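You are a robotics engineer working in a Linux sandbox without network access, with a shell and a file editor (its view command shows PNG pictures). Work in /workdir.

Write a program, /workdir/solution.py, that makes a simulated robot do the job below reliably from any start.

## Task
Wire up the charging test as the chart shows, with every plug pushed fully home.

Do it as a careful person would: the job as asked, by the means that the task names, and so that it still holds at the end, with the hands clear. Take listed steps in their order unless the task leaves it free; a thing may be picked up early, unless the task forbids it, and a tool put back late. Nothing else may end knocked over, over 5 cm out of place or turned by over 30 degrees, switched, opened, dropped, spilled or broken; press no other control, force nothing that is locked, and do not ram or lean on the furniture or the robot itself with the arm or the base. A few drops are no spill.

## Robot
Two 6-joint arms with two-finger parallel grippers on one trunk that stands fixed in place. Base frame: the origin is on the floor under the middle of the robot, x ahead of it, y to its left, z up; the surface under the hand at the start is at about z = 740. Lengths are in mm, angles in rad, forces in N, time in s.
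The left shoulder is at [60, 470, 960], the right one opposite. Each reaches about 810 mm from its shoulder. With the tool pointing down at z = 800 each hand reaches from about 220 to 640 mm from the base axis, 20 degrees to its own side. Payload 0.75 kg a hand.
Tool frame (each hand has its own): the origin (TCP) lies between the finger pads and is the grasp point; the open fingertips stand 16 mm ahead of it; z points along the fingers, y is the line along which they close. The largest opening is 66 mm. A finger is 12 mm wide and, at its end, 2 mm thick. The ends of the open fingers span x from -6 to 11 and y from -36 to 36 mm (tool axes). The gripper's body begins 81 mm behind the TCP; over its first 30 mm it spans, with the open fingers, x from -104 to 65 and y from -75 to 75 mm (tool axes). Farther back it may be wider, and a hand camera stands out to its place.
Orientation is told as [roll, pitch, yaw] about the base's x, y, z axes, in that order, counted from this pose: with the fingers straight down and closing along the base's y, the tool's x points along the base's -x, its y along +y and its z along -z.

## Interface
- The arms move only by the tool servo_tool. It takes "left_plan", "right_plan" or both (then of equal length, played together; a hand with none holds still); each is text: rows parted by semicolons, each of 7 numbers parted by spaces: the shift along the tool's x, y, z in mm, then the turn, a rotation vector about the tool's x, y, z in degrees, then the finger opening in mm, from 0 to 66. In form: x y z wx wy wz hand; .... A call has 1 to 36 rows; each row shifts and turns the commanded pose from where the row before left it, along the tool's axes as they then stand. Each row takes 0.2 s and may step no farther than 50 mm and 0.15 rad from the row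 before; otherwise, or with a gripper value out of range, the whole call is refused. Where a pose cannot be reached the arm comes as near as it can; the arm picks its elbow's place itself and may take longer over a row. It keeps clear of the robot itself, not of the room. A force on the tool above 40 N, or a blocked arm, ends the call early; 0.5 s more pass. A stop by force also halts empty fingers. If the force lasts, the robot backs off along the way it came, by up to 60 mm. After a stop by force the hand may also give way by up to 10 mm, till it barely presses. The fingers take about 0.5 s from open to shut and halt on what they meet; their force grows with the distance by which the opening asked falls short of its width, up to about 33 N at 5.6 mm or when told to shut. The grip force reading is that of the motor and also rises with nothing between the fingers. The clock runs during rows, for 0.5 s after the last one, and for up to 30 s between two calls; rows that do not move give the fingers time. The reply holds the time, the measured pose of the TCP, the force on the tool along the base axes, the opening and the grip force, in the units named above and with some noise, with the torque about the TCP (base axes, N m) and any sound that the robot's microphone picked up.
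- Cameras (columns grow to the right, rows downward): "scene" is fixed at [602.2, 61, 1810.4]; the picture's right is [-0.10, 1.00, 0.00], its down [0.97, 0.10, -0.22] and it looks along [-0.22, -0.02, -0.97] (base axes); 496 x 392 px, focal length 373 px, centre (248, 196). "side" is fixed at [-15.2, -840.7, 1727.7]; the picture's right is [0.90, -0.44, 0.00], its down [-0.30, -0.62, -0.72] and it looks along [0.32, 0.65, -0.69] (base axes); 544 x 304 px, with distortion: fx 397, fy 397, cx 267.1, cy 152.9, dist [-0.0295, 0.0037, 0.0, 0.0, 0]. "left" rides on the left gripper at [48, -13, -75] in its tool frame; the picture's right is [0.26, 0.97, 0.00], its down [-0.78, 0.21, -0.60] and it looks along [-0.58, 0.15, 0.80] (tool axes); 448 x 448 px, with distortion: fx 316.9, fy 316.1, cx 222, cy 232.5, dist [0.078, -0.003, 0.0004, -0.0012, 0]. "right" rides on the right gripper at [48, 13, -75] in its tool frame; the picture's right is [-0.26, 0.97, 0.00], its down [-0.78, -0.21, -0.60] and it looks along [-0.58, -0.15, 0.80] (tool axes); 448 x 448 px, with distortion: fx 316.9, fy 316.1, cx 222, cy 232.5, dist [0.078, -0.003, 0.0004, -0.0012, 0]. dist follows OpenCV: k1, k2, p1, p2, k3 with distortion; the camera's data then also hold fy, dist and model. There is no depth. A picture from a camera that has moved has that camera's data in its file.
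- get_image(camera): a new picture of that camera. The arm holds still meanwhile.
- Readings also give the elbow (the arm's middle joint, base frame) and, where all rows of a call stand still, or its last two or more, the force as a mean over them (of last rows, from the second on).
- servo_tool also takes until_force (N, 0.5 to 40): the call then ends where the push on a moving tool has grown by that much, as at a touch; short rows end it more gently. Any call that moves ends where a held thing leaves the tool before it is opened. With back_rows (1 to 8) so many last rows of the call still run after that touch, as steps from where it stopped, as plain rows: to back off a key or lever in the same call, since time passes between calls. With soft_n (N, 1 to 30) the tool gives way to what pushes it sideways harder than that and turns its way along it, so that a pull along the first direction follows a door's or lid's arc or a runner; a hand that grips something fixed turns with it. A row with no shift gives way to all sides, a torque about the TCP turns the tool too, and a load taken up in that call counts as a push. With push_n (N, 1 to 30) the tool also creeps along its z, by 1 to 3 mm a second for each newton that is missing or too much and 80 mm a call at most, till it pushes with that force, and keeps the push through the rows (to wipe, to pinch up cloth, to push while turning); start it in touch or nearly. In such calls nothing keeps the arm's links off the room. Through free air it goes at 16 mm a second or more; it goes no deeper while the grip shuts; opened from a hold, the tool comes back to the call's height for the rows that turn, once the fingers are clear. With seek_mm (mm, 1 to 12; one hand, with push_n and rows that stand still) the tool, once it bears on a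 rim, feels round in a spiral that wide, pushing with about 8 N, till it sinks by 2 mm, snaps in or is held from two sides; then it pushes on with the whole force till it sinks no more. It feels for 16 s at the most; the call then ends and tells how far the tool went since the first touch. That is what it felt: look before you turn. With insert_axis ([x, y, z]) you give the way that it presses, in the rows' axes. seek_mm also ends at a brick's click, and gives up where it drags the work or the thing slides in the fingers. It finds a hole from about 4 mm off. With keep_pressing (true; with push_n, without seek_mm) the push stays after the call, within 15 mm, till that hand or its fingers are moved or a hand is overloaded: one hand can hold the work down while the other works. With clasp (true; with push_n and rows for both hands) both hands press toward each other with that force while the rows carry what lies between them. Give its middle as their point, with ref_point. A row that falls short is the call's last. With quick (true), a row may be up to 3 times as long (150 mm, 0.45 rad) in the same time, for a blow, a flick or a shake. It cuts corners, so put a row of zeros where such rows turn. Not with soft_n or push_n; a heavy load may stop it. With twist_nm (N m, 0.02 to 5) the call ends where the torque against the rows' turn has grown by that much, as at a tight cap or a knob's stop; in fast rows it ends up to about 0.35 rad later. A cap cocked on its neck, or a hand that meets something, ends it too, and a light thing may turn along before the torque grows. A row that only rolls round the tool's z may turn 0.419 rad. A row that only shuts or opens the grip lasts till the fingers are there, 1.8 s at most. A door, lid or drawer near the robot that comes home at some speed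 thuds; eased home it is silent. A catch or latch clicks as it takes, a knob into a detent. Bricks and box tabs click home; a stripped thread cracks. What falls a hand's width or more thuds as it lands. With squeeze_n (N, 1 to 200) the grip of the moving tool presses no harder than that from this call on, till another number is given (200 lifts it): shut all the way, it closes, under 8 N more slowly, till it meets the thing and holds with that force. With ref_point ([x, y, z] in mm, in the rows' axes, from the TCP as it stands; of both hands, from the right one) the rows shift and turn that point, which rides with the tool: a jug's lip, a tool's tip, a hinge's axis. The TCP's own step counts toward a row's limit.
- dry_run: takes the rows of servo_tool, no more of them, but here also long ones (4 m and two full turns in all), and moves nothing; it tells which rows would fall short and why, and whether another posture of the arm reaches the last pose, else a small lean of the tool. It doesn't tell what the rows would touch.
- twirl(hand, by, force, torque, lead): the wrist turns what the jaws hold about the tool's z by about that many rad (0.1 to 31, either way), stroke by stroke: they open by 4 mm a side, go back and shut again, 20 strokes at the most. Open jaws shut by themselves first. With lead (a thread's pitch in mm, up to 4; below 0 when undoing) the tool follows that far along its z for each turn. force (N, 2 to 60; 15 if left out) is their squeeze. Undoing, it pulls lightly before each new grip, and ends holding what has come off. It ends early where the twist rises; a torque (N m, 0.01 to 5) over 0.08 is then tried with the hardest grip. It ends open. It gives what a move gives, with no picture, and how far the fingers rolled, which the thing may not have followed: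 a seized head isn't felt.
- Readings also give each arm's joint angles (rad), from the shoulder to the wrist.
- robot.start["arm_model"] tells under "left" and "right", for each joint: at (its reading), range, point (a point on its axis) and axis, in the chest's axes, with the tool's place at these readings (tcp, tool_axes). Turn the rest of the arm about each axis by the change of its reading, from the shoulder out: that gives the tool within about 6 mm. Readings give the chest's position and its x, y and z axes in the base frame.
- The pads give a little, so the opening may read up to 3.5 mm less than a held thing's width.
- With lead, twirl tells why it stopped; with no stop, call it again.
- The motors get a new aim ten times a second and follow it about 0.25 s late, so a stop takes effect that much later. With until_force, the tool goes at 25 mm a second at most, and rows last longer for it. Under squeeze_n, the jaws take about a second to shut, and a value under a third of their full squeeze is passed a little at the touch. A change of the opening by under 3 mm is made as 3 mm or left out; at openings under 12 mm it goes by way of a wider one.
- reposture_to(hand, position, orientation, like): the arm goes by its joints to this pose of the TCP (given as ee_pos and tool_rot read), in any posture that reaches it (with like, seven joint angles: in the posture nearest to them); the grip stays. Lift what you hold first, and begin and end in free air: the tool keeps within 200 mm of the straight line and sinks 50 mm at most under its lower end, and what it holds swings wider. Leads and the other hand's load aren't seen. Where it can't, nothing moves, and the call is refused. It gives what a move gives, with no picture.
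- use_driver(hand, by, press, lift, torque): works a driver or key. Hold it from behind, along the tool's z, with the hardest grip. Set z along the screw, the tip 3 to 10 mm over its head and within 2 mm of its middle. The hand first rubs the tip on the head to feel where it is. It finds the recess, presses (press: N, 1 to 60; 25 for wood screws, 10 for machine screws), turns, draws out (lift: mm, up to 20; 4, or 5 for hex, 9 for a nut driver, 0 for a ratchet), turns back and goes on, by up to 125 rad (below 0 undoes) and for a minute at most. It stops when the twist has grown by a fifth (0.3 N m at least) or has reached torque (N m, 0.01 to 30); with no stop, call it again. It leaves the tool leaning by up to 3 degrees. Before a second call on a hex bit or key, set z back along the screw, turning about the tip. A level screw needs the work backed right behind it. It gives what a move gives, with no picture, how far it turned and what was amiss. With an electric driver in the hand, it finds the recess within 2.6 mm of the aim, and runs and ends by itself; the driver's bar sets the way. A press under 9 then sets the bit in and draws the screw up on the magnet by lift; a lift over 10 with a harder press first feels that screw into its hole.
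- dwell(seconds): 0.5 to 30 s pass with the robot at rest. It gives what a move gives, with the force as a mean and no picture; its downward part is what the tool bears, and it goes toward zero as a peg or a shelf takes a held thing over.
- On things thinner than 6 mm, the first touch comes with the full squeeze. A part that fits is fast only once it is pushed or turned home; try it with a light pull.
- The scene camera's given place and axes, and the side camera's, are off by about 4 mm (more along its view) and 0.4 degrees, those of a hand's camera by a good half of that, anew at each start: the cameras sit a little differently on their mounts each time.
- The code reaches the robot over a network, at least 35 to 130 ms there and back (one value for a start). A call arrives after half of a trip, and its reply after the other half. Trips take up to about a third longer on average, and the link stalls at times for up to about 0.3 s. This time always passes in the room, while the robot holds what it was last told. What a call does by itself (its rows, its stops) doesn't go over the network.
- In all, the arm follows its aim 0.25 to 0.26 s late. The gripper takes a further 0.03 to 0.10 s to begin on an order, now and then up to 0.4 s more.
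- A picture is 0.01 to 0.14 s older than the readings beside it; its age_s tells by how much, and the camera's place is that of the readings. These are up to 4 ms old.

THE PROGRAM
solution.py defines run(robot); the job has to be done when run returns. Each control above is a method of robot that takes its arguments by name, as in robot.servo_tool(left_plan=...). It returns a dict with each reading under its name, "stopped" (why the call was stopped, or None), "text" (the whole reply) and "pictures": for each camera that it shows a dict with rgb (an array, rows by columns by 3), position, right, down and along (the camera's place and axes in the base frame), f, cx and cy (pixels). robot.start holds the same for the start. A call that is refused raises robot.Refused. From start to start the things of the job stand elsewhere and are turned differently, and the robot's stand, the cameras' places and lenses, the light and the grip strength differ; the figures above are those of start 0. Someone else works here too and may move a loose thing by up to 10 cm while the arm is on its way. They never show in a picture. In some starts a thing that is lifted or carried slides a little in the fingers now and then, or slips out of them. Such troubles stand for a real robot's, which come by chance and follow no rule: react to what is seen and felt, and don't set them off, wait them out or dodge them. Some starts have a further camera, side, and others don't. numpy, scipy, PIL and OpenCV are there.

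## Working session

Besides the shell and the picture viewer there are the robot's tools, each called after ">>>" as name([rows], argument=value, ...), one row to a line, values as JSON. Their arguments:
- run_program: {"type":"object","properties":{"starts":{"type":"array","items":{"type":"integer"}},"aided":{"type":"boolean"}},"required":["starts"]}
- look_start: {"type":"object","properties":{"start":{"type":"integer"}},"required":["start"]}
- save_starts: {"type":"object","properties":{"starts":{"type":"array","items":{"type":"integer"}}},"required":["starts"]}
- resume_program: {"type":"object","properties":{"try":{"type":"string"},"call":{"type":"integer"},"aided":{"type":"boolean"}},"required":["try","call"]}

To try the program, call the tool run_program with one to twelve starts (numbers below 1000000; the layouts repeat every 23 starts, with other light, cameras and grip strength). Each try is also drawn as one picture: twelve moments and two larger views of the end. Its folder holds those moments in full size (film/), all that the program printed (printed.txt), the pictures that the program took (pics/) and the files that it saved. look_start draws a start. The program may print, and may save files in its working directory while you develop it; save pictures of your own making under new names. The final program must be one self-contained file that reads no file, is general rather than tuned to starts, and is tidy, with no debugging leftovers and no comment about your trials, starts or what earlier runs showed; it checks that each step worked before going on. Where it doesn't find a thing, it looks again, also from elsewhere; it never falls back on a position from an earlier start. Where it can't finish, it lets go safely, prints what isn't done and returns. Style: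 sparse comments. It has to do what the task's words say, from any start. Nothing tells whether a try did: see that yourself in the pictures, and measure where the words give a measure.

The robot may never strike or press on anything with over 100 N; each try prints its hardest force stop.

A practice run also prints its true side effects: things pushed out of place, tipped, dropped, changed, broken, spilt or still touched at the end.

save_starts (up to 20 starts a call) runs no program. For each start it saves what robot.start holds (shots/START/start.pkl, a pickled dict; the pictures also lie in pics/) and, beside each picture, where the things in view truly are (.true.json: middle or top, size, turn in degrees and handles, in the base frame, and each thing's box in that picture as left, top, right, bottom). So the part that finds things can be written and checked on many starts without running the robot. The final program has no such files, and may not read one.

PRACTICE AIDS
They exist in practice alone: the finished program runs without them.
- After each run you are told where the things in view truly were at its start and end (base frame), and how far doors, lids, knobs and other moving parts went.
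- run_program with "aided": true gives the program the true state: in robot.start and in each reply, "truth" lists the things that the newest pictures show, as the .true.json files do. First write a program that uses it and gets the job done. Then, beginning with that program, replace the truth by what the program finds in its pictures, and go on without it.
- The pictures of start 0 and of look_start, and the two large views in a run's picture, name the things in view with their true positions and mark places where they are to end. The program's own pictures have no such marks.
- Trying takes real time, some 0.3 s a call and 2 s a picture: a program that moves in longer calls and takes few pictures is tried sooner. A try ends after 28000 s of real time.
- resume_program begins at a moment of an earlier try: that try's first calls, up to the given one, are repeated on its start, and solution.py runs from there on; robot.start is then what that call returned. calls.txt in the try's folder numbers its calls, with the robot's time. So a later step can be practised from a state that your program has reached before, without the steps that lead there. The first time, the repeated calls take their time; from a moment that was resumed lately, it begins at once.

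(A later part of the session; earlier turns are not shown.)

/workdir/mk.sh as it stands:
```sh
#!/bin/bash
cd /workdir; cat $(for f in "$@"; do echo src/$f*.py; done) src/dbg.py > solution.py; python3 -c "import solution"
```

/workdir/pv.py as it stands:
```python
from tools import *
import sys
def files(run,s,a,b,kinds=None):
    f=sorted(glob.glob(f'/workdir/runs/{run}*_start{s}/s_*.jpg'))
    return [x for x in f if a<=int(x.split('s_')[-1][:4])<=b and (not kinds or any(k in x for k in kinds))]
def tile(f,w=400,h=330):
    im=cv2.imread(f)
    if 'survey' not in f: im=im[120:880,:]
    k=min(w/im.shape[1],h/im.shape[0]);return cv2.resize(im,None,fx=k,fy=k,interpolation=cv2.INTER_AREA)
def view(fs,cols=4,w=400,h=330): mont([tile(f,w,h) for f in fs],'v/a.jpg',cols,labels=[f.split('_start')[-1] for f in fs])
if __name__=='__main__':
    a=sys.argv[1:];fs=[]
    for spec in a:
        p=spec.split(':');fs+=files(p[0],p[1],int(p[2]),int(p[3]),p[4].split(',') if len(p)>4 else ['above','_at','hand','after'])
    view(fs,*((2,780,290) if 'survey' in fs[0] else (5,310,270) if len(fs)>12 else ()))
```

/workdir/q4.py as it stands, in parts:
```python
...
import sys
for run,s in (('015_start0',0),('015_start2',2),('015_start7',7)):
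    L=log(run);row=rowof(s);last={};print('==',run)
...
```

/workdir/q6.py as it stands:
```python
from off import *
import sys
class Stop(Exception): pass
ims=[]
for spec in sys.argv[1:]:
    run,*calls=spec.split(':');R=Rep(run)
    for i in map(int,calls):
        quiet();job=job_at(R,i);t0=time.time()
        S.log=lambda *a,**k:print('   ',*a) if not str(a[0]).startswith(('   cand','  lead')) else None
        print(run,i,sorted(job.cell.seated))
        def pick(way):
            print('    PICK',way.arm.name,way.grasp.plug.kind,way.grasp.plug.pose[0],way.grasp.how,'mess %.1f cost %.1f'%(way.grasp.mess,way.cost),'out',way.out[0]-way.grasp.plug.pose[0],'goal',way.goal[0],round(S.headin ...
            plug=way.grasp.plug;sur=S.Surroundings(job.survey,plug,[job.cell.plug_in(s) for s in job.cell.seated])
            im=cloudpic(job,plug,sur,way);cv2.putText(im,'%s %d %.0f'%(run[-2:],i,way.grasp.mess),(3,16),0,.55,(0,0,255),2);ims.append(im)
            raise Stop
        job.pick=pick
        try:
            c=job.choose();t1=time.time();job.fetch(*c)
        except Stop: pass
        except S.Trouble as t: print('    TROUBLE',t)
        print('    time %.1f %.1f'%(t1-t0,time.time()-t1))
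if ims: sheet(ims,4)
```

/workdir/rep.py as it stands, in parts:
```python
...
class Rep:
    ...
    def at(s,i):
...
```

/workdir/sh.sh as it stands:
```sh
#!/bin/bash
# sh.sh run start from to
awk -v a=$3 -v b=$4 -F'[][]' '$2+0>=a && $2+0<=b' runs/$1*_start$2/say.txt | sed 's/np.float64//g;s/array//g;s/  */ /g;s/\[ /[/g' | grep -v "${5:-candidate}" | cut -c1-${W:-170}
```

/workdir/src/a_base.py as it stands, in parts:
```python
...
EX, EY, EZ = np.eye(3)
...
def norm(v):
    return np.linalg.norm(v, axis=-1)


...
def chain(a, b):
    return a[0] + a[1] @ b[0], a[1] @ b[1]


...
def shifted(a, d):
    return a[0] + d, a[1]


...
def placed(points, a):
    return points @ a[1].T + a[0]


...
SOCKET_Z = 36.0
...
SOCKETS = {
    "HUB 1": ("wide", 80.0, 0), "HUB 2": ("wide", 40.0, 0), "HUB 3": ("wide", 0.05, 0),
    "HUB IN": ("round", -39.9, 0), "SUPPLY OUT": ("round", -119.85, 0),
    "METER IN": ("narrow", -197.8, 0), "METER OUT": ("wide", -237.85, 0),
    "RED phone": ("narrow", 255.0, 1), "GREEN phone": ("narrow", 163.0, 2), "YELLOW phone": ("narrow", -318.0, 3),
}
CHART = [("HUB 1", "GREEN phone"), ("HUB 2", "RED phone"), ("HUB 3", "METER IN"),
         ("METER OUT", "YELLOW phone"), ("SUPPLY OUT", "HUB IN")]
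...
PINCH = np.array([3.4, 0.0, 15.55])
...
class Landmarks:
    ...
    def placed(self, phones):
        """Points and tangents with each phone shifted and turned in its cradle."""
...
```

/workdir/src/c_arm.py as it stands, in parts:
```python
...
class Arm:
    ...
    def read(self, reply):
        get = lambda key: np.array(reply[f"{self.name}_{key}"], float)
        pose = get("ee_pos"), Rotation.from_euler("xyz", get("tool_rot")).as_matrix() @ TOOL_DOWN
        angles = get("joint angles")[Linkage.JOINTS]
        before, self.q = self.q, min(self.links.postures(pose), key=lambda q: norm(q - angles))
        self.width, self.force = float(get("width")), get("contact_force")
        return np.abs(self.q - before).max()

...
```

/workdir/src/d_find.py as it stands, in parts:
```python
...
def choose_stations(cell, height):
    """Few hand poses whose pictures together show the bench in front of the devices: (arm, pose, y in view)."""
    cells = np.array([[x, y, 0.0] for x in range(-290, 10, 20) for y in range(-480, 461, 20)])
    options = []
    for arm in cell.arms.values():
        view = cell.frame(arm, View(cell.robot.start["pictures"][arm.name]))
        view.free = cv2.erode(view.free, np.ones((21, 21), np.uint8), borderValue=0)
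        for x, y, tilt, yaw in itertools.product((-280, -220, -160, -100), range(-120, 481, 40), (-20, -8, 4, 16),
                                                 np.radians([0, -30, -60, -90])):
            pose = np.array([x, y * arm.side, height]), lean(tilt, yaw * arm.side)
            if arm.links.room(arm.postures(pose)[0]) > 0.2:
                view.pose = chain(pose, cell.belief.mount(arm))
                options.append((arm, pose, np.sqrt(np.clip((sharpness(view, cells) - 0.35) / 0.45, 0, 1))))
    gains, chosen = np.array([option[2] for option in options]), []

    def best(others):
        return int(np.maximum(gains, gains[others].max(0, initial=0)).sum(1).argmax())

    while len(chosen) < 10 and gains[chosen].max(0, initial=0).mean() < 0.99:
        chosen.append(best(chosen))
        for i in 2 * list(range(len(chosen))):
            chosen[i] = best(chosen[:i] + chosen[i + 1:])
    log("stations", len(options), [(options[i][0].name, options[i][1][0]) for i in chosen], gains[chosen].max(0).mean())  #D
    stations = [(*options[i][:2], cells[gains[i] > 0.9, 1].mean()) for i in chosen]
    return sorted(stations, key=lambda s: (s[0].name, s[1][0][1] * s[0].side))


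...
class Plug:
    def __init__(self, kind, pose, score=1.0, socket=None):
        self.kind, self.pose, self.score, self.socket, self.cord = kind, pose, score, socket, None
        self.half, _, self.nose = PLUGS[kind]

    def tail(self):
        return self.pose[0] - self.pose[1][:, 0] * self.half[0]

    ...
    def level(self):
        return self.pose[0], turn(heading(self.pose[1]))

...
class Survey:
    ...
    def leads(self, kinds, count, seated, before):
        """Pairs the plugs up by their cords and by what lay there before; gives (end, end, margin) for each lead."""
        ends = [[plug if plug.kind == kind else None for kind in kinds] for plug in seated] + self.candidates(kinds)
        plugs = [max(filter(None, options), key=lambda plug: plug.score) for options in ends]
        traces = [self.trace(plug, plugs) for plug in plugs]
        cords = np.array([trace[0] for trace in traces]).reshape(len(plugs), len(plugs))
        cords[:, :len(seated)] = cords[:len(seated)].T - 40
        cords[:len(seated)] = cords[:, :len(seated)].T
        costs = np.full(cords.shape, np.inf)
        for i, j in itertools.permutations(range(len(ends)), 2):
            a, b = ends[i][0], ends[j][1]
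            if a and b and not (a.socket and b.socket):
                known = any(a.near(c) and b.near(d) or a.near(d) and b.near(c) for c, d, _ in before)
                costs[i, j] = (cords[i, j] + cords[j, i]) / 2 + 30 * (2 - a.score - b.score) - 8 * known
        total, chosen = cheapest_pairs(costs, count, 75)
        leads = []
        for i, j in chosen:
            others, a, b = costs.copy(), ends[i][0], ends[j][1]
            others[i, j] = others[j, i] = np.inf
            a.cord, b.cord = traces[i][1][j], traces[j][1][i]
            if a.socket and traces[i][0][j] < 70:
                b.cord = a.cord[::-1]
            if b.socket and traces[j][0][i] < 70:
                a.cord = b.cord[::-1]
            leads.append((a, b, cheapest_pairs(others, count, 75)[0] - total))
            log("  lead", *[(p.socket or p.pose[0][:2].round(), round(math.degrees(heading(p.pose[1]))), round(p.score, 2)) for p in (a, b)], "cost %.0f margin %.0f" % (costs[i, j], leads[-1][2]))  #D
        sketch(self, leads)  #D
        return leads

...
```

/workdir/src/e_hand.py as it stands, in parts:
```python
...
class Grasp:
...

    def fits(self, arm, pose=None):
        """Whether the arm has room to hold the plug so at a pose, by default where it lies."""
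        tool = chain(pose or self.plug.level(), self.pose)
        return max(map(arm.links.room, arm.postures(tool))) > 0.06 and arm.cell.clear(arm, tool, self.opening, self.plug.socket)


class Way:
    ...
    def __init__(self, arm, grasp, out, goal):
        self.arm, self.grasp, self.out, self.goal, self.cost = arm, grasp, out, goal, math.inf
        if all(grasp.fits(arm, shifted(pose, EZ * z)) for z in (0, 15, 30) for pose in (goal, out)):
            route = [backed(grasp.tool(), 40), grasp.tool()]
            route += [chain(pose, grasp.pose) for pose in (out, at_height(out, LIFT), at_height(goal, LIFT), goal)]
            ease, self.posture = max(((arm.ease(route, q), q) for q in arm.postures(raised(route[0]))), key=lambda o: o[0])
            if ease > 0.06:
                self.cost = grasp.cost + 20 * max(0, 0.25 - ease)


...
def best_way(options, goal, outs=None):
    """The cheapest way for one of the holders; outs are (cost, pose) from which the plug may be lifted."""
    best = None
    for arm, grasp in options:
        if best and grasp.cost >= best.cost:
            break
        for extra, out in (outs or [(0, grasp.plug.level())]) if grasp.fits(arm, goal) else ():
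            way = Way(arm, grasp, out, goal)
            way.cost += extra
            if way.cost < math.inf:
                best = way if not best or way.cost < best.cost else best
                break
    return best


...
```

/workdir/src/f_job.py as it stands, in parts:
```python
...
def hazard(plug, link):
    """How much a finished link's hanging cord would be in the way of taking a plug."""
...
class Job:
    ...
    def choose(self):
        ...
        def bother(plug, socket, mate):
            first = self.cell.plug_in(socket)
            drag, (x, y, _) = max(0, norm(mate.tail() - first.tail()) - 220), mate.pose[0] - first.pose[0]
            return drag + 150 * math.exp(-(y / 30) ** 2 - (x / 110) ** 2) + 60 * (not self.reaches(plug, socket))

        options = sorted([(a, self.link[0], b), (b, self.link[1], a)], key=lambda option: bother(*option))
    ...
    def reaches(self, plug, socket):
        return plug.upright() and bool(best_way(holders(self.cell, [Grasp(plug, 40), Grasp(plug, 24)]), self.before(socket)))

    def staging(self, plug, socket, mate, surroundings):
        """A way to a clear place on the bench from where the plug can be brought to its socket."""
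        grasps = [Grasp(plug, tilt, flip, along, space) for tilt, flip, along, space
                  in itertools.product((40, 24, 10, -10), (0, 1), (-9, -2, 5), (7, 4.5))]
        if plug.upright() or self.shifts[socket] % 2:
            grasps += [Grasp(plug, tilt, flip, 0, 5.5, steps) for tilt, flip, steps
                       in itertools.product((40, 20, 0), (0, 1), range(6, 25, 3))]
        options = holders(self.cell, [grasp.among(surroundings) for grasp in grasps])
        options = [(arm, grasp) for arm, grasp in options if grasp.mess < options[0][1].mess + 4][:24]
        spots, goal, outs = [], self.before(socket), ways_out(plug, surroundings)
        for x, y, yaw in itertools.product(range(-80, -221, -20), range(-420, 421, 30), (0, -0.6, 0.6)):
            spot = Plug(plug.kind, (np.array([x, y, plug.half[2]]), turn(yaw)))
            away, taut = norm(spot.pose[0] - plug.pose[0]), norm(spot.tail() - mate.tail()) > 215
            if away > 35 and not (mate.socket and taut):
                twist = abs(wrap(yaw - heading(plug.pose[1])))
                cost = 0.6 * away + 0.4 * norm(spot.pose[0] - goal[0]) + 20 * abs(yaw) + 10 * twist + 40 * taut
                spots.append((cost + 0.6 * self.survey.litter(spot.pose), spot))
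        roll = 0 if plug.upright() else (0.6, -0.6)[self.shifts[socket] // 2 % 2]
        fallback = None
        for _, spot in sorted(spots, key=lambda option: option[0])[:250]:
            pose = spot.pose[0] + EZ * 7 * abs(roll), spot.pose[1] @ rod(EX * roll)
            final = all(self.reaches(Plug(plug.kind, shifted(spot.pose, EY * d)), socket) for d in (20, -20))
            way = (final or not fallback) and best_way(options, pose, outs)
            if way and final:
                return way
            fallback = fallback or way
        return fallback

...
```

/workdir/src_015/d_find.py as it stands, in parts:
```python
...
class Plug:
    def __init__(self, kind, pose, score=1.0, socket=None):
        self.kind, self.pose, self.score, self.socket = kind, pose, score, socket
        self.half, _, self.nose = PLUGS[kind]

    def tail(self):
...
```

```bash
cd /workdir; ls runs/016_start0 | grep -v "^s_"; for s in 0 7; do echo == $s; grep "=====\|SEATED\|TROUBLE\|STAGE\|REVISIT\|REPRESS\|REFUSED\|Error\|pop\|pick \|direct" runs/016_start$s/say.txt | cut -c1-150; done
```

```text
calls.txt
film
film.png
log.pkl
pics
printed.txt
say.txt
solution.py
== 0
[35] ===== HUB 1
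[35] direct ('1.5 1.8', (40, 0, -2, 7, 0))
[35] pick left wide [-142.46   62.77    4.19] 34 (40, 0, -2, 7, 0) mess 1.5 cost 1.8 out [0. 0. 0.] [ 1.18  0.79  1.12  2.45 -1.42 -1.19]
[58] SEATED HUB 1
[67] REVISIT HUB 1
[70] ===== GREEN phone
[70] direct None
[70] STAGE [-80. 120.   4.] 0.6
[70] pick right narrow [-60.96 -10.94   3.98] 33 (40, 0, -9, 7, 0) mess 0.8 cost 5.5 out [0. 0. 0.] [ 0.92  0.52  1.62 -0.57  0.39  0.88]
[90] REVISIT HUB 1
[93] ===== GREEN phone
[93] direct ('22.7 30.0', (15, 0, 4, 4.5, 0))
[93] STAGE [-80. 180.   4.] 0.0
[93] pick left narrow [-80.22 118.88   3.87] 47 (24, 1, -2, 7, 0) mess 0.0 cost 7.3 out [0. 0. 0.] [ 0.53  0.78  1.04  0.42  1.45 -1.85]
[113] REVISIT HUB 1
[115] ===== GREEN phone
[115] direct ('0.1 2.1', (15, 0, -2, 7, 0))
[115] pick left narrow [-70.24 179.26   3.84] 30 (15, 0, -2, 7, 0) mess 0.1 cost 2.1 out [0. 0. 0.] [ 0.74  0.54  1.44 -0.28  1.12  1.38]
[145] SEATED GREEN phone
[160] REVISIT HUB 1
[163] ===== HUB IN
[163] direct ('0.0 0.0', (40, 0, -2, 7, 0))
[163] pick right round [ -83.83 -128.74    5.34] -15 (40, 0, -2, 7, 0) mess 0.0 cost 0.0 out [0. 0. 0.] [ 1.01  0.5   1.66  2.34 -0.99 -1.34]
[187] SEATED HUB IN
[195] ===== SUPPLY OUT
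[195] direct ('0.0 0.0', (40, 0, -2, 7, 0))
[195] pick right round [-104.91 -222.91    5.47] -53 (40, 0, -2, 7, 0) mess 0.0 cost 0.0 out [0. 0. 0.] [ 0.93  0.54  1.58 -0.63  1.31  2.16]
[227] SEATED SUPPLY OUT
[242] REVISIT HUB 1
[244] ===== METER OUT
[244] direct ('0.0 0.0', (40, 0, -2, 7, 0))
[244] pick right wide [-204.71 -266.54    4.47] 22 (40, 0, -2, 7, 0) mess 0.0 cost 0.0 out [0. 0. 0.] [ 0.86 -0.2   2.69  1.69 -0.33 -1.25]
[269] SEATED METER OUT
[277] ===== YELLOW phone
[277] direct ('0.0 0.0', (40, 0, -2, 7, 0))
[277] pick right narrow [-151.03 -360.77    4.1 ] -54 (40, 0, -2, 7, 0) mess 0.0 cost 0.0 out [0. 0. 0.] [ 0.8   0.2   2.16  2.4  -1.11 -0.88]
[303] SEATED YELLOW phone
[320] REVISIT HUB 1
[322] ===== HUB 3
[322] direct None
[322] STAGE [-80.    0.    4.5] -0.6
[322] pick left wide [-54.29  46.86   4.64] -100 (24, 0, 5, 7, 0) mess 0.0 cost 3.4 out [0. 0. 0.] [ 0.64  0.82  0.96  0.4   1.22 -1.22]
[351] REVISIT HUB 1
[354] ===== HUB 3
[354] direct ('0.6 3.1', (40, 0, 1, 7, 0))
[354] pick left wide [-81.51   3.82   4.38] -73 (40, 0, 1, 7, 0) mess 0.6 cost 3.1 out [0. 0. 0.] [ 0.72  0.57  1.53  0.71  0.55 -1.06]
[378] SEATED HUB 3
[383] REVISIT HUB 1
[387] REVISIT HUB 3
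[392] ===== METER IN
[392] direct None
[392] STAGE [-160.  -30.    4.] 0.0
[392] pick left narrow [-131.59   18.6     3.78] -56 (24, 0, -2, 7, 0) mess 0.0 cost 1.7 out [0. 0. 0.] [ 0.89  0.52  1.51  0.06  0.72 -0.11]
[413] REVISIT HUB 3
[415] ===== METER IN
[415] direct ('0.0 2.0', (24, 0, -2, 7, 0))
[415] pick right narrow [-162.86  -30.64    3.84] -43 (24, 0, -2, 7, 0) mess 0.0 cost 2.0 out [0. 0. 0.] [ 1.12  0.85  0.91  2.8  -1.55 -1.2 ]
[441] SEATED METER IN
[458] REVISIT HUB 1
[460] REVISIT HUB 3
[461] REFUSED 2 [ 0.3  -0.36  2.26  0.05  1.2   0.32] [ 0.99  0.85  1.    2.49 -1.02 -1.82]
[465] ===== RED phone
[465] direct ('0.0 1.8', (40, 0, -2, 7, 0))
[465] pick left narrow [-102.41  278.19    3.78] -15 (40, 0, -2, 7, 0) mess 0.0 cost 1.8 out [0. 0. 0.] [ 0.59  0.04  2.4  -1.41  0.23  1.67]
[492] SEATED RED phone
[498] ===== HUB 2
[498] direct ('0.0 0.0', (40, 0, -2, 7, 0))
[498] pick left wide [-71.85 372.69   4.26] 11 (40, 0, -2, 7, 0) mess 0.0 cost 0.0 out [0. 0. 0.] [ 0.48  0.08  2.35 -1.27  0.46  1.8 ]
[519] SEATED HUB 2
[534] REVISIT HUB 1
[537] REVISIT HUB 2
== 7
[35] ===== HUB 3
[35] direct ('0.0 0.0', (40, 0, -2, 7, 0))
[35] pick left wide [-133.21   28.73    4.28] 3 (40, 0, -2, 7, 0) mess 0.0 cost 0.0 out [0. 0. 0.] [ 1.18  0.49  1.69 -0.94  0.89  1.72]
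[59] SEATED HUB 3
[66] ===== METER IN
[66] direct ('0.0 1.3', (32, 0, -2, 7, 0))
[66] pick right narrow [-124.09  -75.17    3.78] -24 (32, 0, -2, 7, 0) mess 0.0 cost 1.3 out [0. 0. 0.] [ 1.16  0.81  1.03  2.54 -1.36 -1.41]
[89] SEATED METER IN
[106] ===== GREEN phone
[106] direct ('0.0 0.0', (40, 0, -2, 7, 0))
[106] pick left narrow [-121.9    73.98    3.73] 10 (40, 0, -2, 7, 0) mess 0.0 cost 0.0 out [0. 0. 0.] [ 1.12  0.44  1.76  2.19 -0.93 -1.34]
[131] SEATED GREEN phone
[137] ===== HUB 1
[137] direct ('0.0 0.0', (40, 0, -2, 7, 0))
[137] pick left wide [-132.11  204.17    4.54] 34 (40, 0, -2, 7, 0) mess 0.0 cost 0.0 out [0. 0. 0.] [ 1.    0.31  1.99 -0.91  1.02  2.06]
[160] SEATED HUB 1
[175] ===== HUB IN
[175] direct ('0.0 2.2', (40, 0, -2, 7, 0))
[175] pick right round [-186.03 -122.7     5.35] 30 (40, 0, -2, 7, 0) mess 0.0 cost 2.2 out [0. 0. 0.] [ 1.15  0.25  2.09 -1.12  0.4   1.58]
[198] SEATED HUB IN
[207] ===== SUPPLY OUT
[207] direct ('3.4 6.6', (15, 0, 4, 7, 0))
[207] pick right round [-109.42 -232.01    5.45] -45 (15, 0, 4, 7, 0) mess 3.4 cost 6.6 out [0. 0. 0.] [ 0.8   0.48  1.55 -0.31  1.11  1.73]
[231] SEATED SUPPLY OUT
[246] ===== RED phone
[246] direct ('0.0 0.0', (40, 0, -2, 7, 0))
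[246] pick left narrow [-38.17 272.51   3.81] 13 (40, 0, -2, 7, 0) mess 0.0 cost 0.0 out [0. 0. 0.] [ 0.61  0.22  2.14  1.97 -0.56 -1.44]
[278] SEATED RED phone
[284] ===== HUB 2
[284] direct ('0.0 0.0', (40, 0, -2, 7, 0))
[284] pick left wide [-66.46 373.09   4.17] 17 (40, 0, -2, 7, 0) mess 0.0 cost 0.0 out [0. 0. 0.] [ 0.39  0.05  2.38  1.8  -0.44 -1.38]
[307] SEATED HUB 2
[308] REFUSED 2 [ 0.92  0.62  1.44  2.32 -0.79 -1.82] [0.94 0.67 0.88 0.22 1.8  0.93]
[325] ===== YELLOW phone
[325] direct ('0.0 0.0', (40, 0, -2, 7, 0))
[325] pick right narrow [-204.92 -289.84    3.82] -89 (40, 0, -2, 7, 0) mess 0.0 cost 0.0 out [0. 0. 0.] [ 0.98  0.58  1.51 -0.4   1.62  2.65]
[349] SEATED YELLOW phone
[355] ===== METER OUT
[355] direct ('22.4 30.1', (32, 0, -8, 7, 0))
[355] STAGE [ -80.  -240.     4.5] -0.6
[355] pick right wide [ -61.42 -202.9     4.31] -69 (24, 1, 5, 4.5, 0) mess 8.4 cost 16.6 out [-44.65  22.51   2.  ] [ 0.46  0.62  1.34  0.43  1.16 -1
[363] TROUBLE the fingers did not come down around the plug
[364] REPLY None ['heard: pop']
[382] REVISIT METER IN
[386] TROUBLE the plug is not in METER IN
[405] ===== METER IN
[405] direct ('0.8 9.3', (15, 0, 4, 7, 0))
[405] pick right narrow [ -23.44 -164.48    3.76] -5 (15, 0, 4, 7, 0) mess 0.8 cost 9.3 out [0. 0. 0.] [ 0.75  0.72  1.12 -0.23  1.11  0.93]
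[428] SEATED METER IN
[445] ===== METER OUT
[445] direct ('9.0 15.5', (40, 0, -8, 4.5, 0))
[445] STAGE [ -80.  -210.     4.5] 0.0
[445] pick right wide [ -40.68 -181.96    4.43] -31 (20, 0, 0, 5.5, 24) mess 1.0 cost 14.7 out [-73.22  16.23   2.  ] [ 0.75  0.37  1.74  0.1   0.67 -
[454] REPLY None ['heard: pop']
[454] TROUBLE another plug was pulled out
[474] REVISIT YELLOW phone
[478] TROUBLE the plug is not in YELLOW phone
[499] ===== METER OUT
[499] direct ('3.4 7.6', (24, 0, 4, 7, 0))
[499] pick right wide [-109.69 -155.21    4.21] -52 (24, 0, 4, 7, 0) mess 3.4 cost 7.6 out [-46.86  17.43   2.  ] [ 0.98  0.75  1.11  2.72 -1.47 -1.16
[530] SEATED METER OUT
[551] REVISIT METER OUT
[555] ===== YELLOW phone
[555] direct ('0.0 0.0', (40, 0, -2, 7, 0))
[555] STAGE [-100. -270.    4.] 0.0
[555] pick right narrow [-131.88 -231.75    3.73] -34 (40, 0, -2, 7, 0) mess 0.0 cost 0.0 out [0. 0. 0.] [ 1.08  0.47  1.72  2.35 -1.2  -1.05]
[590] ===== YELLOW phone
[590] direct ('0.0 0.0', (40, 0, -2, 7, 0))
[590] pick right narrow [ -99.75 -269.51    3.73] -26 (40, 0, -2, 7, 0) mess 0.0 cost 0.0 out [0. 0. 0.] [ 0.97  0.36  1.9   2.24 -1.   -1.15]
[616] SEATED YELLOW phone
[637] REVISIT METER OUT
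```

View /workdir/runs/016_start0/film.png

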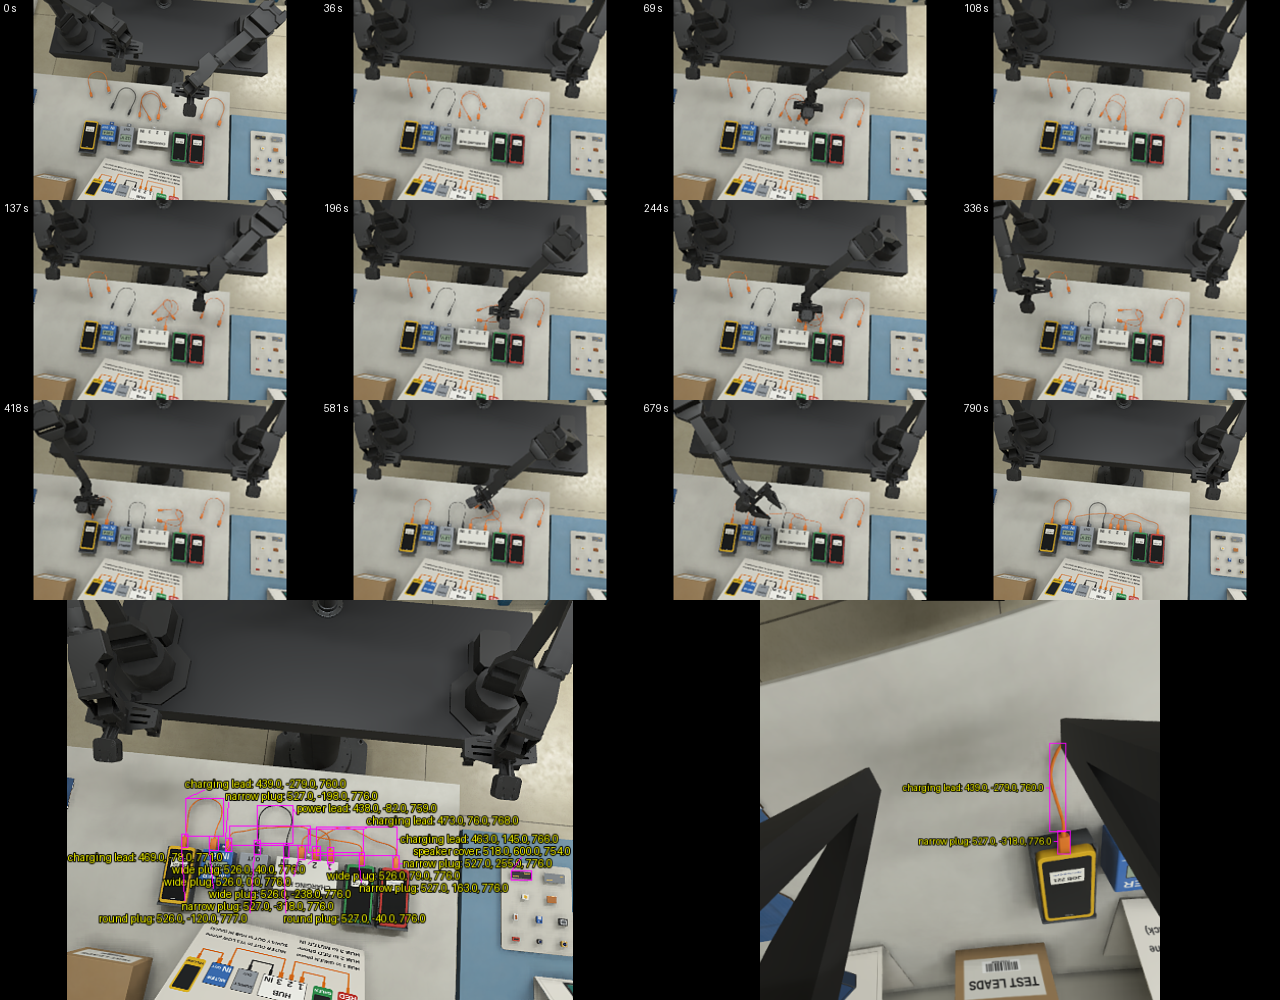

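```bash
cd /workdir; ./sh.sh 016 0 55 70; ./sh.sh 016 0 150 163 'candidate\|lead'; ./sh.sh 016 7 320 366; python3 pv.py 016:7:300:560:survey
```

```text
[58] gap HUB 1 1.00 1.00 out 0.0 skew 0 [-0.51 0.17]
[58] SEATED HUB 1
[67] REVISIT HUB 1
[70] gap HUB 1 1.00 1.00 out 0.1 skew 0 [-0.52 0.17]
[70] lead ('HUB 1', 0, 1.0) (([-61., -11.]), 33, 0.86) cost -36 margin 27
[70] lead (([-69., 39.]), -19, 0.47) (([-80., -60.]), -25, 0.92) cost 26 margin 27
[70] ===== GREEN phone
[70] direct None
[70] STAGE [-80. 120. 4.] 0.6
[70] pick right narrow [-60.96 -10.94 3.98] 33 (40, 0, -9, 7, 0) mess 0.8 cost 5.5 out [0. 0. 0.] [0.92 0.52 1.62 -0.57 0.39 0.88]
[160] gap GREEN phone 1.00 0.95 out -0.4 skew 1 [-0.39 0.07]
[160] REVISIT HUB 1
[163] gap HUB 1 1.00 1.00 out 0.4 skew 0 [-0.42 0.08]
[163] plan [((-129.0), 'SUPPLY OUT', (1.8)), ((47.0), 'HUB 3', (2.4)), ((-267.0), 'METER OUT', (2.5)), ((47.0), 'HUB 2', (2.7))]
[163] ===== HUB IN
[163] direct ('0.0 0.0', (40, 0, -2, 7, 0))
[163] pick right round [-83.83 -128.74 5.34] -15 (40, 0, -2, 7, 0) mess 0.0 cost 0.0 out [0. 0. 0.] [1.01 0.5 1.66 2.34 -0.99 -1.34]
[321] absorb right n 583 blur 1.4 share 0.68
[325] gap GREEN phone 0.93 0.90 out 0.2 skew 1 [0.2 0.01]
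[325] gap HUB 1 0.77 0.92 out 0.7 skew 1 [-0.66 -0.01]
[325] gap HUB 2 0.86 0.89 out 0.6 skew 1 [-0.56 0.08]
[325] gap HUB 3 0.90 0.88 out 0.4 skew 1 [-0.27 0.12]
[325] gap HUB IN 1.00 0.85 out 0.0 skew 2 [0.7 0.03]
[325] gap METER IN 0.89 0.97 out 0.8 skew 4 [0.67 0.06]
[325] gap RED phone 0.98 0.81 out -0.1 skew 0 [-0.15 0.04]
[325] gap SUPPLY OUT 0.98 0.77 out -0.2 skew 1 [0.11 0.06]
[325] lead (([-82., -192.]), -77, 0.85) (([-205., -290.]), -89, 0.82) cost 14 margin 61
[325] plan [((-192.0), 'METER OUT', (0.1))]
[325] ===== YELLOW phone
[325] direct ('0.0 0.0', (40, 0, -2, 7, 0))
[325] pick right narrow [-204.92 -289.84 3.82] -89 (40, 0, -2, 7, 0) mess 0.0 cost 0.0 out [0. 0. 0.] [0.98 0.58 1.51 -0.4 1.62 2.65]
[327] above 0.76 True [0.61 -0.09 0.03 -0.07 1.21 -0.8 ]
[334] at miss 0.9 share 0.71 [-0.15 0.39 0.27 0.06 0.16 0.55] [0.02 0.74 0.54 0.01 -0.01 0.01]
[335] width 11.9 13.0
[336] hand 1.00 [-0.06 -0.07 0.43 -0.15 -0.06 -0.1 ] w 11.9
[339] hand 1.00 [-0. 0.03 -0.08 0.28 0.16 -0.14] w 11.9
[341] hand 1.00 [-0.02 0.02 -0.08 0.05 -0.16 -0.05] w 11.9
[343] tap aim [0. 0.] drift [0. 0.] from [-4.75 0.49 0.02] landed [1.58 0.17 0.74] [-11.8 -0.7 0.8]
[344] press 15 [3.31 0.12 1.16] [-18. -1.9 1.7]
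[345] REPLY None ['heard: snap']
[345] press 19 [7.36 -0.37 3.53] [-18.4 -0.8 3.1]
[349] gap YELLOW phone 1.00 0.64 out -0.3 skew 1 [-0.03 -0.19]
[349] SEATED YELLOW phone
[351] absorb right n 644 blur 1.3 share 0.66
[355] absorb right n 451 blur 1.2 share 0.69
[355] gap METER IN 0.84 0.97 out 0.8 skew 4 [0.71 0.05]
[355] gap YELLOW phone 1.00 0.80 out -0.4 skew 0 [-0.34 0.03]
[355] lead (([-61., -203.]), -69, 0.78) ('YELLOW phone', 0, 1.0) cost -22 margin 44
[355] ===== METER OUT
[355] direct ('22.4 30.1', (32, 0, -8, 7, 0))
[355] STAGE [-80. -240. 4.5] -0.6
[355] pick right wide [-61.42 -202.9 4.31] -69 (24, 1, 5, 4.5, 0) mess 8.4 cost 16.6 out [-44.65 22.51 2. ] [0.46 0.62 1.34 0.43 1.16 -1.63]
[357] above 0.67 True [-3.93 4.91 1.67 2.21 -0.47 2.47]
[363] TROUBLE the fingers did not come down around the plug
[363] stations 1633 [('left', ([-220, 0, 200])), ('left', ([-220, 400, 200])), ('right', ([-160, -360, 200])), ('left', ([-220, 160, 200])), ('right', ([-160, -320, 200])
[364] REPLY None ['heard: pop']
```

View /workdir/v/a.jpg

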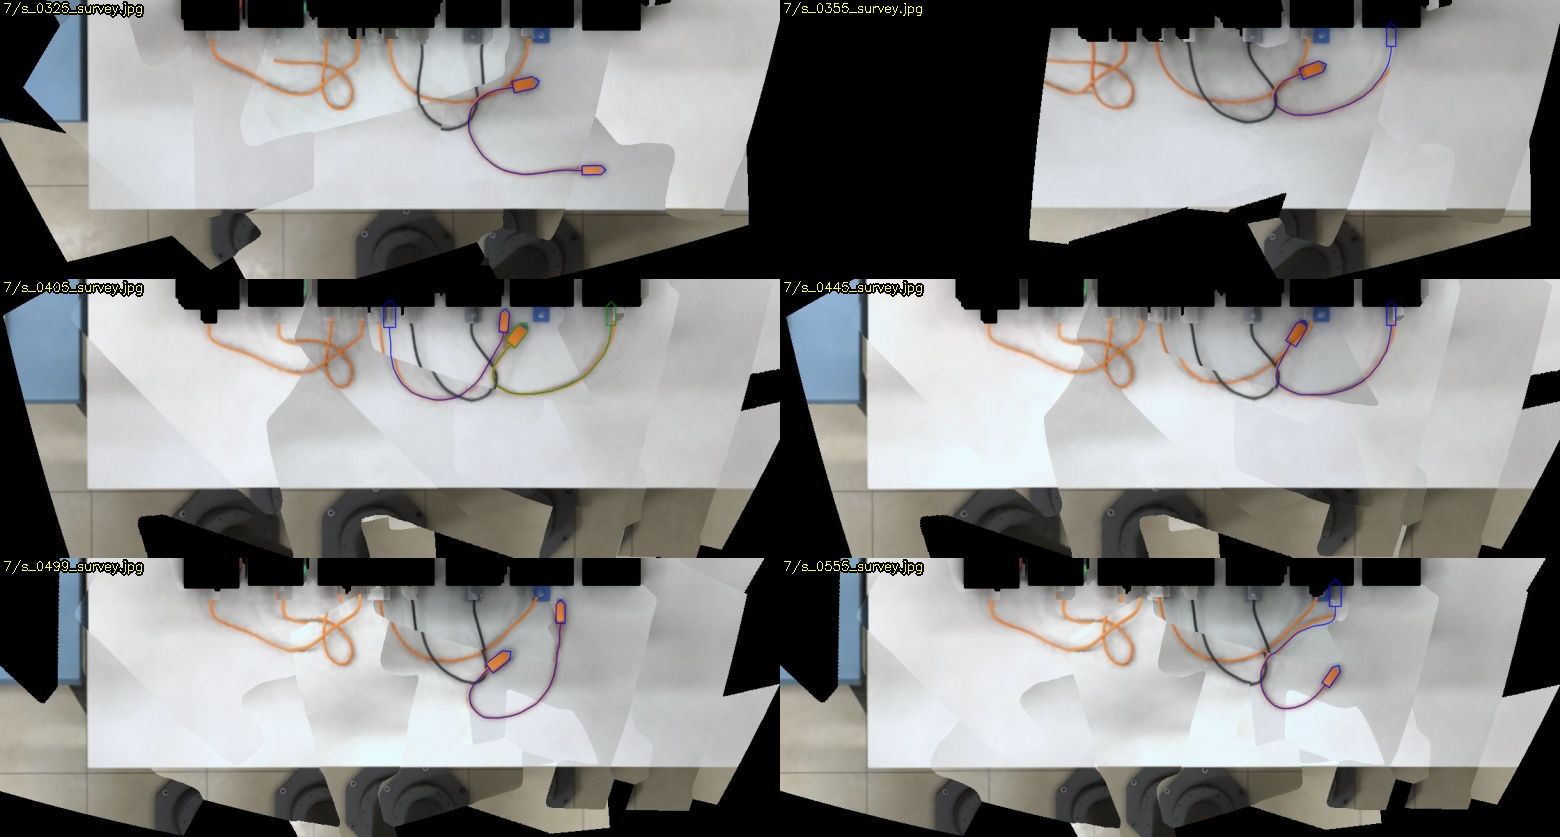

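```bash
cd /workdir; mkdir -p src_016; cp src/*.py src_016/; python3 - <<'E'
def sub(p,*prs):
    s=open(p).read()
    for a,b in zip(prs[::2],prs[1::2]):
        assert s.count(a)==1,(a,s.count(a)); s=s.replace(a,b)
    open(p,'w').write(s)
open('ed.py','w').write('''def sub(p,*prs):
    p='/workdir/src/'+p;s=open(p).read()
    for a,b in zip(prs[::2],prs[1::2]):
        assert s.count(a)==1,(a,s.count(a)); s=s.replace(a,b)
    open(p,'w').write(s)
''')
from ed import sub
sub('d_find.py',
"""    cells = np.array([[x, y, 0.0] for x in range(-290, 10, 20) for y in range(-480, 461, 20)])
""","""    cells = np.array([[x, y, 0.0] for x in range(-290, 10, 20) for y in range(-480, 461, 20)] +
                     [[x, y + d, SOCKET_Z] for _, y, _ in SOCKETS.values() for x in (-35, -15, 5) for d in (-15, 0, 15)] * 2)
""",
"""        self.kind, self.pose, self.score, self.socket, self.cord = kind, pose, score, socket, None
""","""        self.kind, self.pose, self.score, self.socket = kind, pose, score, socket
        self.cord = self.anchor = None
""",
"""            if a.socket and traces[i][0][j] < 70:
                b.cord = a.cord[::-1]
            if b.socket and traces[j][0][i] < 70:
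                a.cord = b.cord[::-1]
""","""            for fixed, loose, cost in ((a, b, traces[i][0][j]), (b, a, traces[j][0][i])):
                if fixed.socket:
                    loose.anchor, loose.cord = fixed.tail(), fixed.cord[::-1] if cost < 70 else loose.cord
""")
sub('e_hand.py',
"""    def fits(self, arm, pose=None):""","""    def slack(self, pose):
        \"\"\"Whether the plug can be at this pose without tugging at its other end, if that is plugged in.\"\"\"
        if self.plug.anchor is None:
            return True
        then, now = (norm(placed(PINCH, chain(p, self.pose))[:2] - self.plug.anchor[:2]) for p in (pose, self.plug.level()))
        return then < max(now + 1, 225 - 2.3 * self.steps)

    def fits(self, arm, pose=None):""",
"""        if all(grasp.fits(arm, shifted(pose, EZ * z)) for z in (0, 15, 30) for pose in (goal, out)):""",
"""        if all(grasp.slack(pose) and grasp.fits(arm, shifted(pose, EZ * z)) for z in (0, 15, 30) for pose in (goal, out)):""")
sub('f_job.py',
"""            return drag + 150 * math.exp(-(y / 30) ** 2 - (x / 110) ** 2) + 60 * (not self.reaches(plug, socket))
""","""            buried = max((hazard(mate, link) for link in CHART if set(link) <= seated), default=0)
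            return drag + 150 * math.exp(-(y / 30) ** 2 - (x / 110) ** 2) + 120 * buried + 60 * (not self.reaches(plug, socket))
""")
E
./mk.sh a_ b_ c_ d_ e_ f_; python3 q6.py 016_start7:325:355:445; python3 - <<'E'
from off import *
for run in ('016_start0','016_start7','015_start2'):
    R=Rep(run);R.at(35)
    for h in (240,200,275): S.log=lambda *a:print(a[1],len(a[2]),round(a[3],3),[(n[0],*p[:2]) for n,p in a[2]].__repr__().replace('np.int64','')); S.choose_stations(R.cell,h)
E
```

```text
016_start7 325 ['GREEN phone', 'HUB 1', 'HUB 2', 'HUB 3', 'HUB IN', 'METER IN', 'RED phone', 'SUPPLY OUT']
    plan [(np.float64(-192.0), 'METER OUT', np.float64(0.1))]
    ===== METER OUT
    direct ('17.6 22.6', (24, 0, -8, 7, 0))
    STAGE [ -80.  -240.     4.5] 0.0
    PICK right wide [ -82.23 -191.7     4.25] (24, 1, 5, 4.5, 0) mess 14.8 cost 21.7 out [-43.55  24.56   2.  ] goal [ -80.  -240.     4.5] 0.0
    time 1.3 0.5
016_start7 355 ['GREEN phone', 'HUB 1', 'HUB 2', 'HUB 3', 'HUB IN', 'METER IN', 'RED phone', 'SUPPLY OUT', 'YELLOW phone']
    ===== METER OUT
    direct ('21.8 29.1', (32, 0, -8, 7, 0))
    STAGE [ -80.  -240.     4.5] -0.6
    PICK right wide [ -61.42 -202.9     4.31] (24, 1, 5, 4.5, 0) mess 8.5 cost 16.3 out [-44.65  22.51   2.  ] goal [ -80.  -240.     4.5] -0.6
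    time 1.6 0.4
016_start7 445 ['GREEN phone', 'HUB 1', 'HUB 2', 'HUB 3', 'HUB IN', 'METER IN', 'RED phone', 'SUPPLY OUT', 'YELLOW phone']
    ===== METER OUT
    direct ('9.0 15.5', (40, 0, -8, 4.5, 0))
    STAGE [ -80.  -210.     4.5] 0.0
    PICK right wide [ -40.68 -181.96    4.43] (20, 0, 0, 5.5, 24) mess 1.0 cost 31.4 out [0. 0. 0.] goal [ -80.  -210.     4.5] 0.0
    time 1.5 0.4
1560 8 0.995 [('r', (-100), (-80)), ('l', (-100), (160)), ('r', (-100), (-400)), ('l', (-220), (360)), ('r', (-160), (-280)), ('l', (-160), (280)), ('r', (-220), (-80)), ('l', (-160), (80))]
1634 8 0.995 [('r', (-100), (-120)), ('l', (-100), (240)), ('r', (-100), (-440)), ('r', (-280), (0)), ('l', (-220), (360)), ('r', (-220), (-200)), ('r', (-160), (-320)), ('l', (-160), (80))]
1503 8 0.994 [('r', (-220), (-360)), ('l', (-220), (120)), ('r', (-100), (-200)), ('l', (-160), (360)), ('r', (-220), (-40)), ('l', (-100), (80)), ('l', (-100), (200)), ('r', (-100), (-80))]
1572 8 0.994 [('l', (-160), (40)), ('l', (-100), (160)), ('r', (-160), (-400)), ('r', (-220), (-200)), ('l', (-280), (360)), ('r', (-100), (-200)), ('l', (-160), (0)), ('l', (-160), (320))]
1634 8 0.994 [('l', (-160), (40)), ('l', (-100), (280)), ('r', (-280), (-440)), ('r', (-100), (-200)), ('l', (-220), (400)), ('r', (-220), (-80)), ('r', (-100), (-400)), ('l', (-220), (200))]
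1504 8 0.995 [('r', (-220), (-120)), ('l', (-160), (360)), ('r', (-280), (-360)), ('l', (-100), (160)), ('r', (-100), (-280)), ('r', (-100), (-120)), ('l', (-220), (120)), ('l', (-100), (40))]
1657 8 0.994 [('r', (-220), (-400)), ('l', (-100), (240)), ('r', (-160), (0)), ('l', (-160), (360)), ('r', (-160), (-280)), ('l', (-220), (120)), ('r', (-100), (-160)), ('r', (-100), (40))]
1719 8 0.993 [('r', (-220), (-80)), ('l', (-100), (320)), ('r', (-160), (-360)), ('l', (-280), (320)), ('r', (-160), (-320)), ('r', (-100), (-80)), ('l', (-220), (80)), ('l', (-100), (200))]
1596 7 0.99 [('r', (-100), (-280)), ('l', (-100), (240)), ('r', (-280), (0)), ('l', (-280), (360)), ('r', (-280), (-360)), ('r', (-100), (-80)), ('l', (-100), (120))]
```

```bash
cd /workdir; python3 - <<'E'
from ed import sub
sub('f_job.py',"range(6, 25, 3))]","range(6, 40, 3))]")
sub('e_hand.py',"            way.cost += extra\n","            way.cost += extra / (1 + grasp.steps / 8)\n")
E
./mk.sh a_ b_ c_ d_ e_ f_; python3 q6.py 016_start7:325:355:445 015_start0:834 015_start7:778:868 015_start2:156:219
```

```text
016_start7 325 ['GREEN phone', 'HUB 1', 'HUB 2', 'HUB 3', 'HUB IN', 'METER IN', 'RED phone', 'SUPPLY OUT']
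    plan [(np.float64(-192.0), 'METER OUT', np.float64(0.1))]
    ===== METER OUT
    direct ('17.6 22.6', (24, 0, -8, 7, 0))
    STAGE [ -80.  -240.     4.5] 0.0
    PICK right wide [ -82.23 -191.7     4.25] (20, 0, 0, 5.5, 36) mess 0.1 cost 11.2 out [-43.55  24.56   2.  ] goal [ -80.  -240.     4.5] 0.0
    time 1.4 0.5
016_start7 355 ['GREEN phone', 'HUB 1', 'HUB 2', 'HUB 3', 'HUB IN', 'METER IN', 'RED phone', 'SUPPLY OUT', 'YELLOW phone']
    ===== METER OUT
    direct ('21.8 29.1', (32, 0, -8, 7, 0))
    STAGE [ -80.  -240.     4.5] -0.6
    PICK right wide [ -61.42 -202.9     4.31] (40, 0, 0, 5.5, 30) mess 0.0 cost 13.9 out [0. 0. 0.] goal [ -80.  -240.     4.5] -0.6
    time 1.6 0.5
016_start7 445 ['GREEN phone', 'HUB 1', 'HUB 2', 'HUB 3', 'HUB IN', 'METER IN', 'RED phone', 'SUPPLY OUT', 'YELLOW phone']
    ===== METER OUT
    direct ('9.0 15.5', (40, 0, -8, 4.5, 0))
    STAGE [ -80.  -210.     4.5] 0.0
    PICK right wide [ -40.68 -181.96    4.43] (20, 0, 0, 5.5, 27) mess 0.1 cost 14.4 out [0. 0. 0.] goal [ -80.  -210.     4.5] 0.0
    time 1.4 0.5
015_start0 834 ['GREEN phone', 'HUB 1', 'HUB 2', 'HUB 3', 'HUB IN', 'METER OUT', 'RED phone', 'SUPPLY OUT']
    ===== METER IN
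    direct ('76.0 81.3', (40, 0, -8, 7, 0))
    STAGE [-100.    0.    4.] 0.0
    PICK right narrow [ -26.91 -245.47    4.04] (20, 0, 0, 5.5, 30) mess 10.1 cost 27.3 out [0. 0. 0.] goal [-100.    0.    4.] 0.0
    time 2.6 0.9
015_start7 778 ['GREEN phone', 'HUB 1', 'HUB 2', 'HUB 3', 'METER IN', 'RED phone', 'SUPPLY OUT', 'YELLOW phone']
    ===== METER OUT
    direct None
    STAGE [-100.  -300.     8.7] -0.6
    PICK right wide [ -23.97 -191.67    8.4 ] (-10, 1, 5, 7, 0) mess 25.8 cost 45.4 out [-73.72  13.81   2.  ] goal [-100.  -300.     8.7] -0.6
    time 1.2 0.3
015_start7 868 ['GREEN phone', 'HUB 1', 'HUB 2', 'HUB 3', 'HUB IN', 'METER IN', 'RED phone', 'SUPPLY OUT', 'YELLOW phone']
    ===== METER OUT
    direct None
    TROUBLE the plug is out of reach
    time 1.2 3.3
015_start2 156 ['GREEN phone', 'HUB 1', 'HUB 2']
    ===== RED phone
    direct ('28.2 38.7', (15, 0, 4, 7, 0))
    STAGE [-100.  -30.    4.] -0.6
    PICK left narrow [-39.88 144.23   3.82] (20, 0, 0, 5.5, 36) mess 0.0 cost 12.1 out [0. 0. 0.] goal [-100.  -30.    4.] -0.6
    time 2.5 1.1
015_start2 219 ['HUB 1', 'HUB 2', 'RED phone']
    TROUBLE the cord from HUB 1 cannot be followed
    time -2.0 4.5
```

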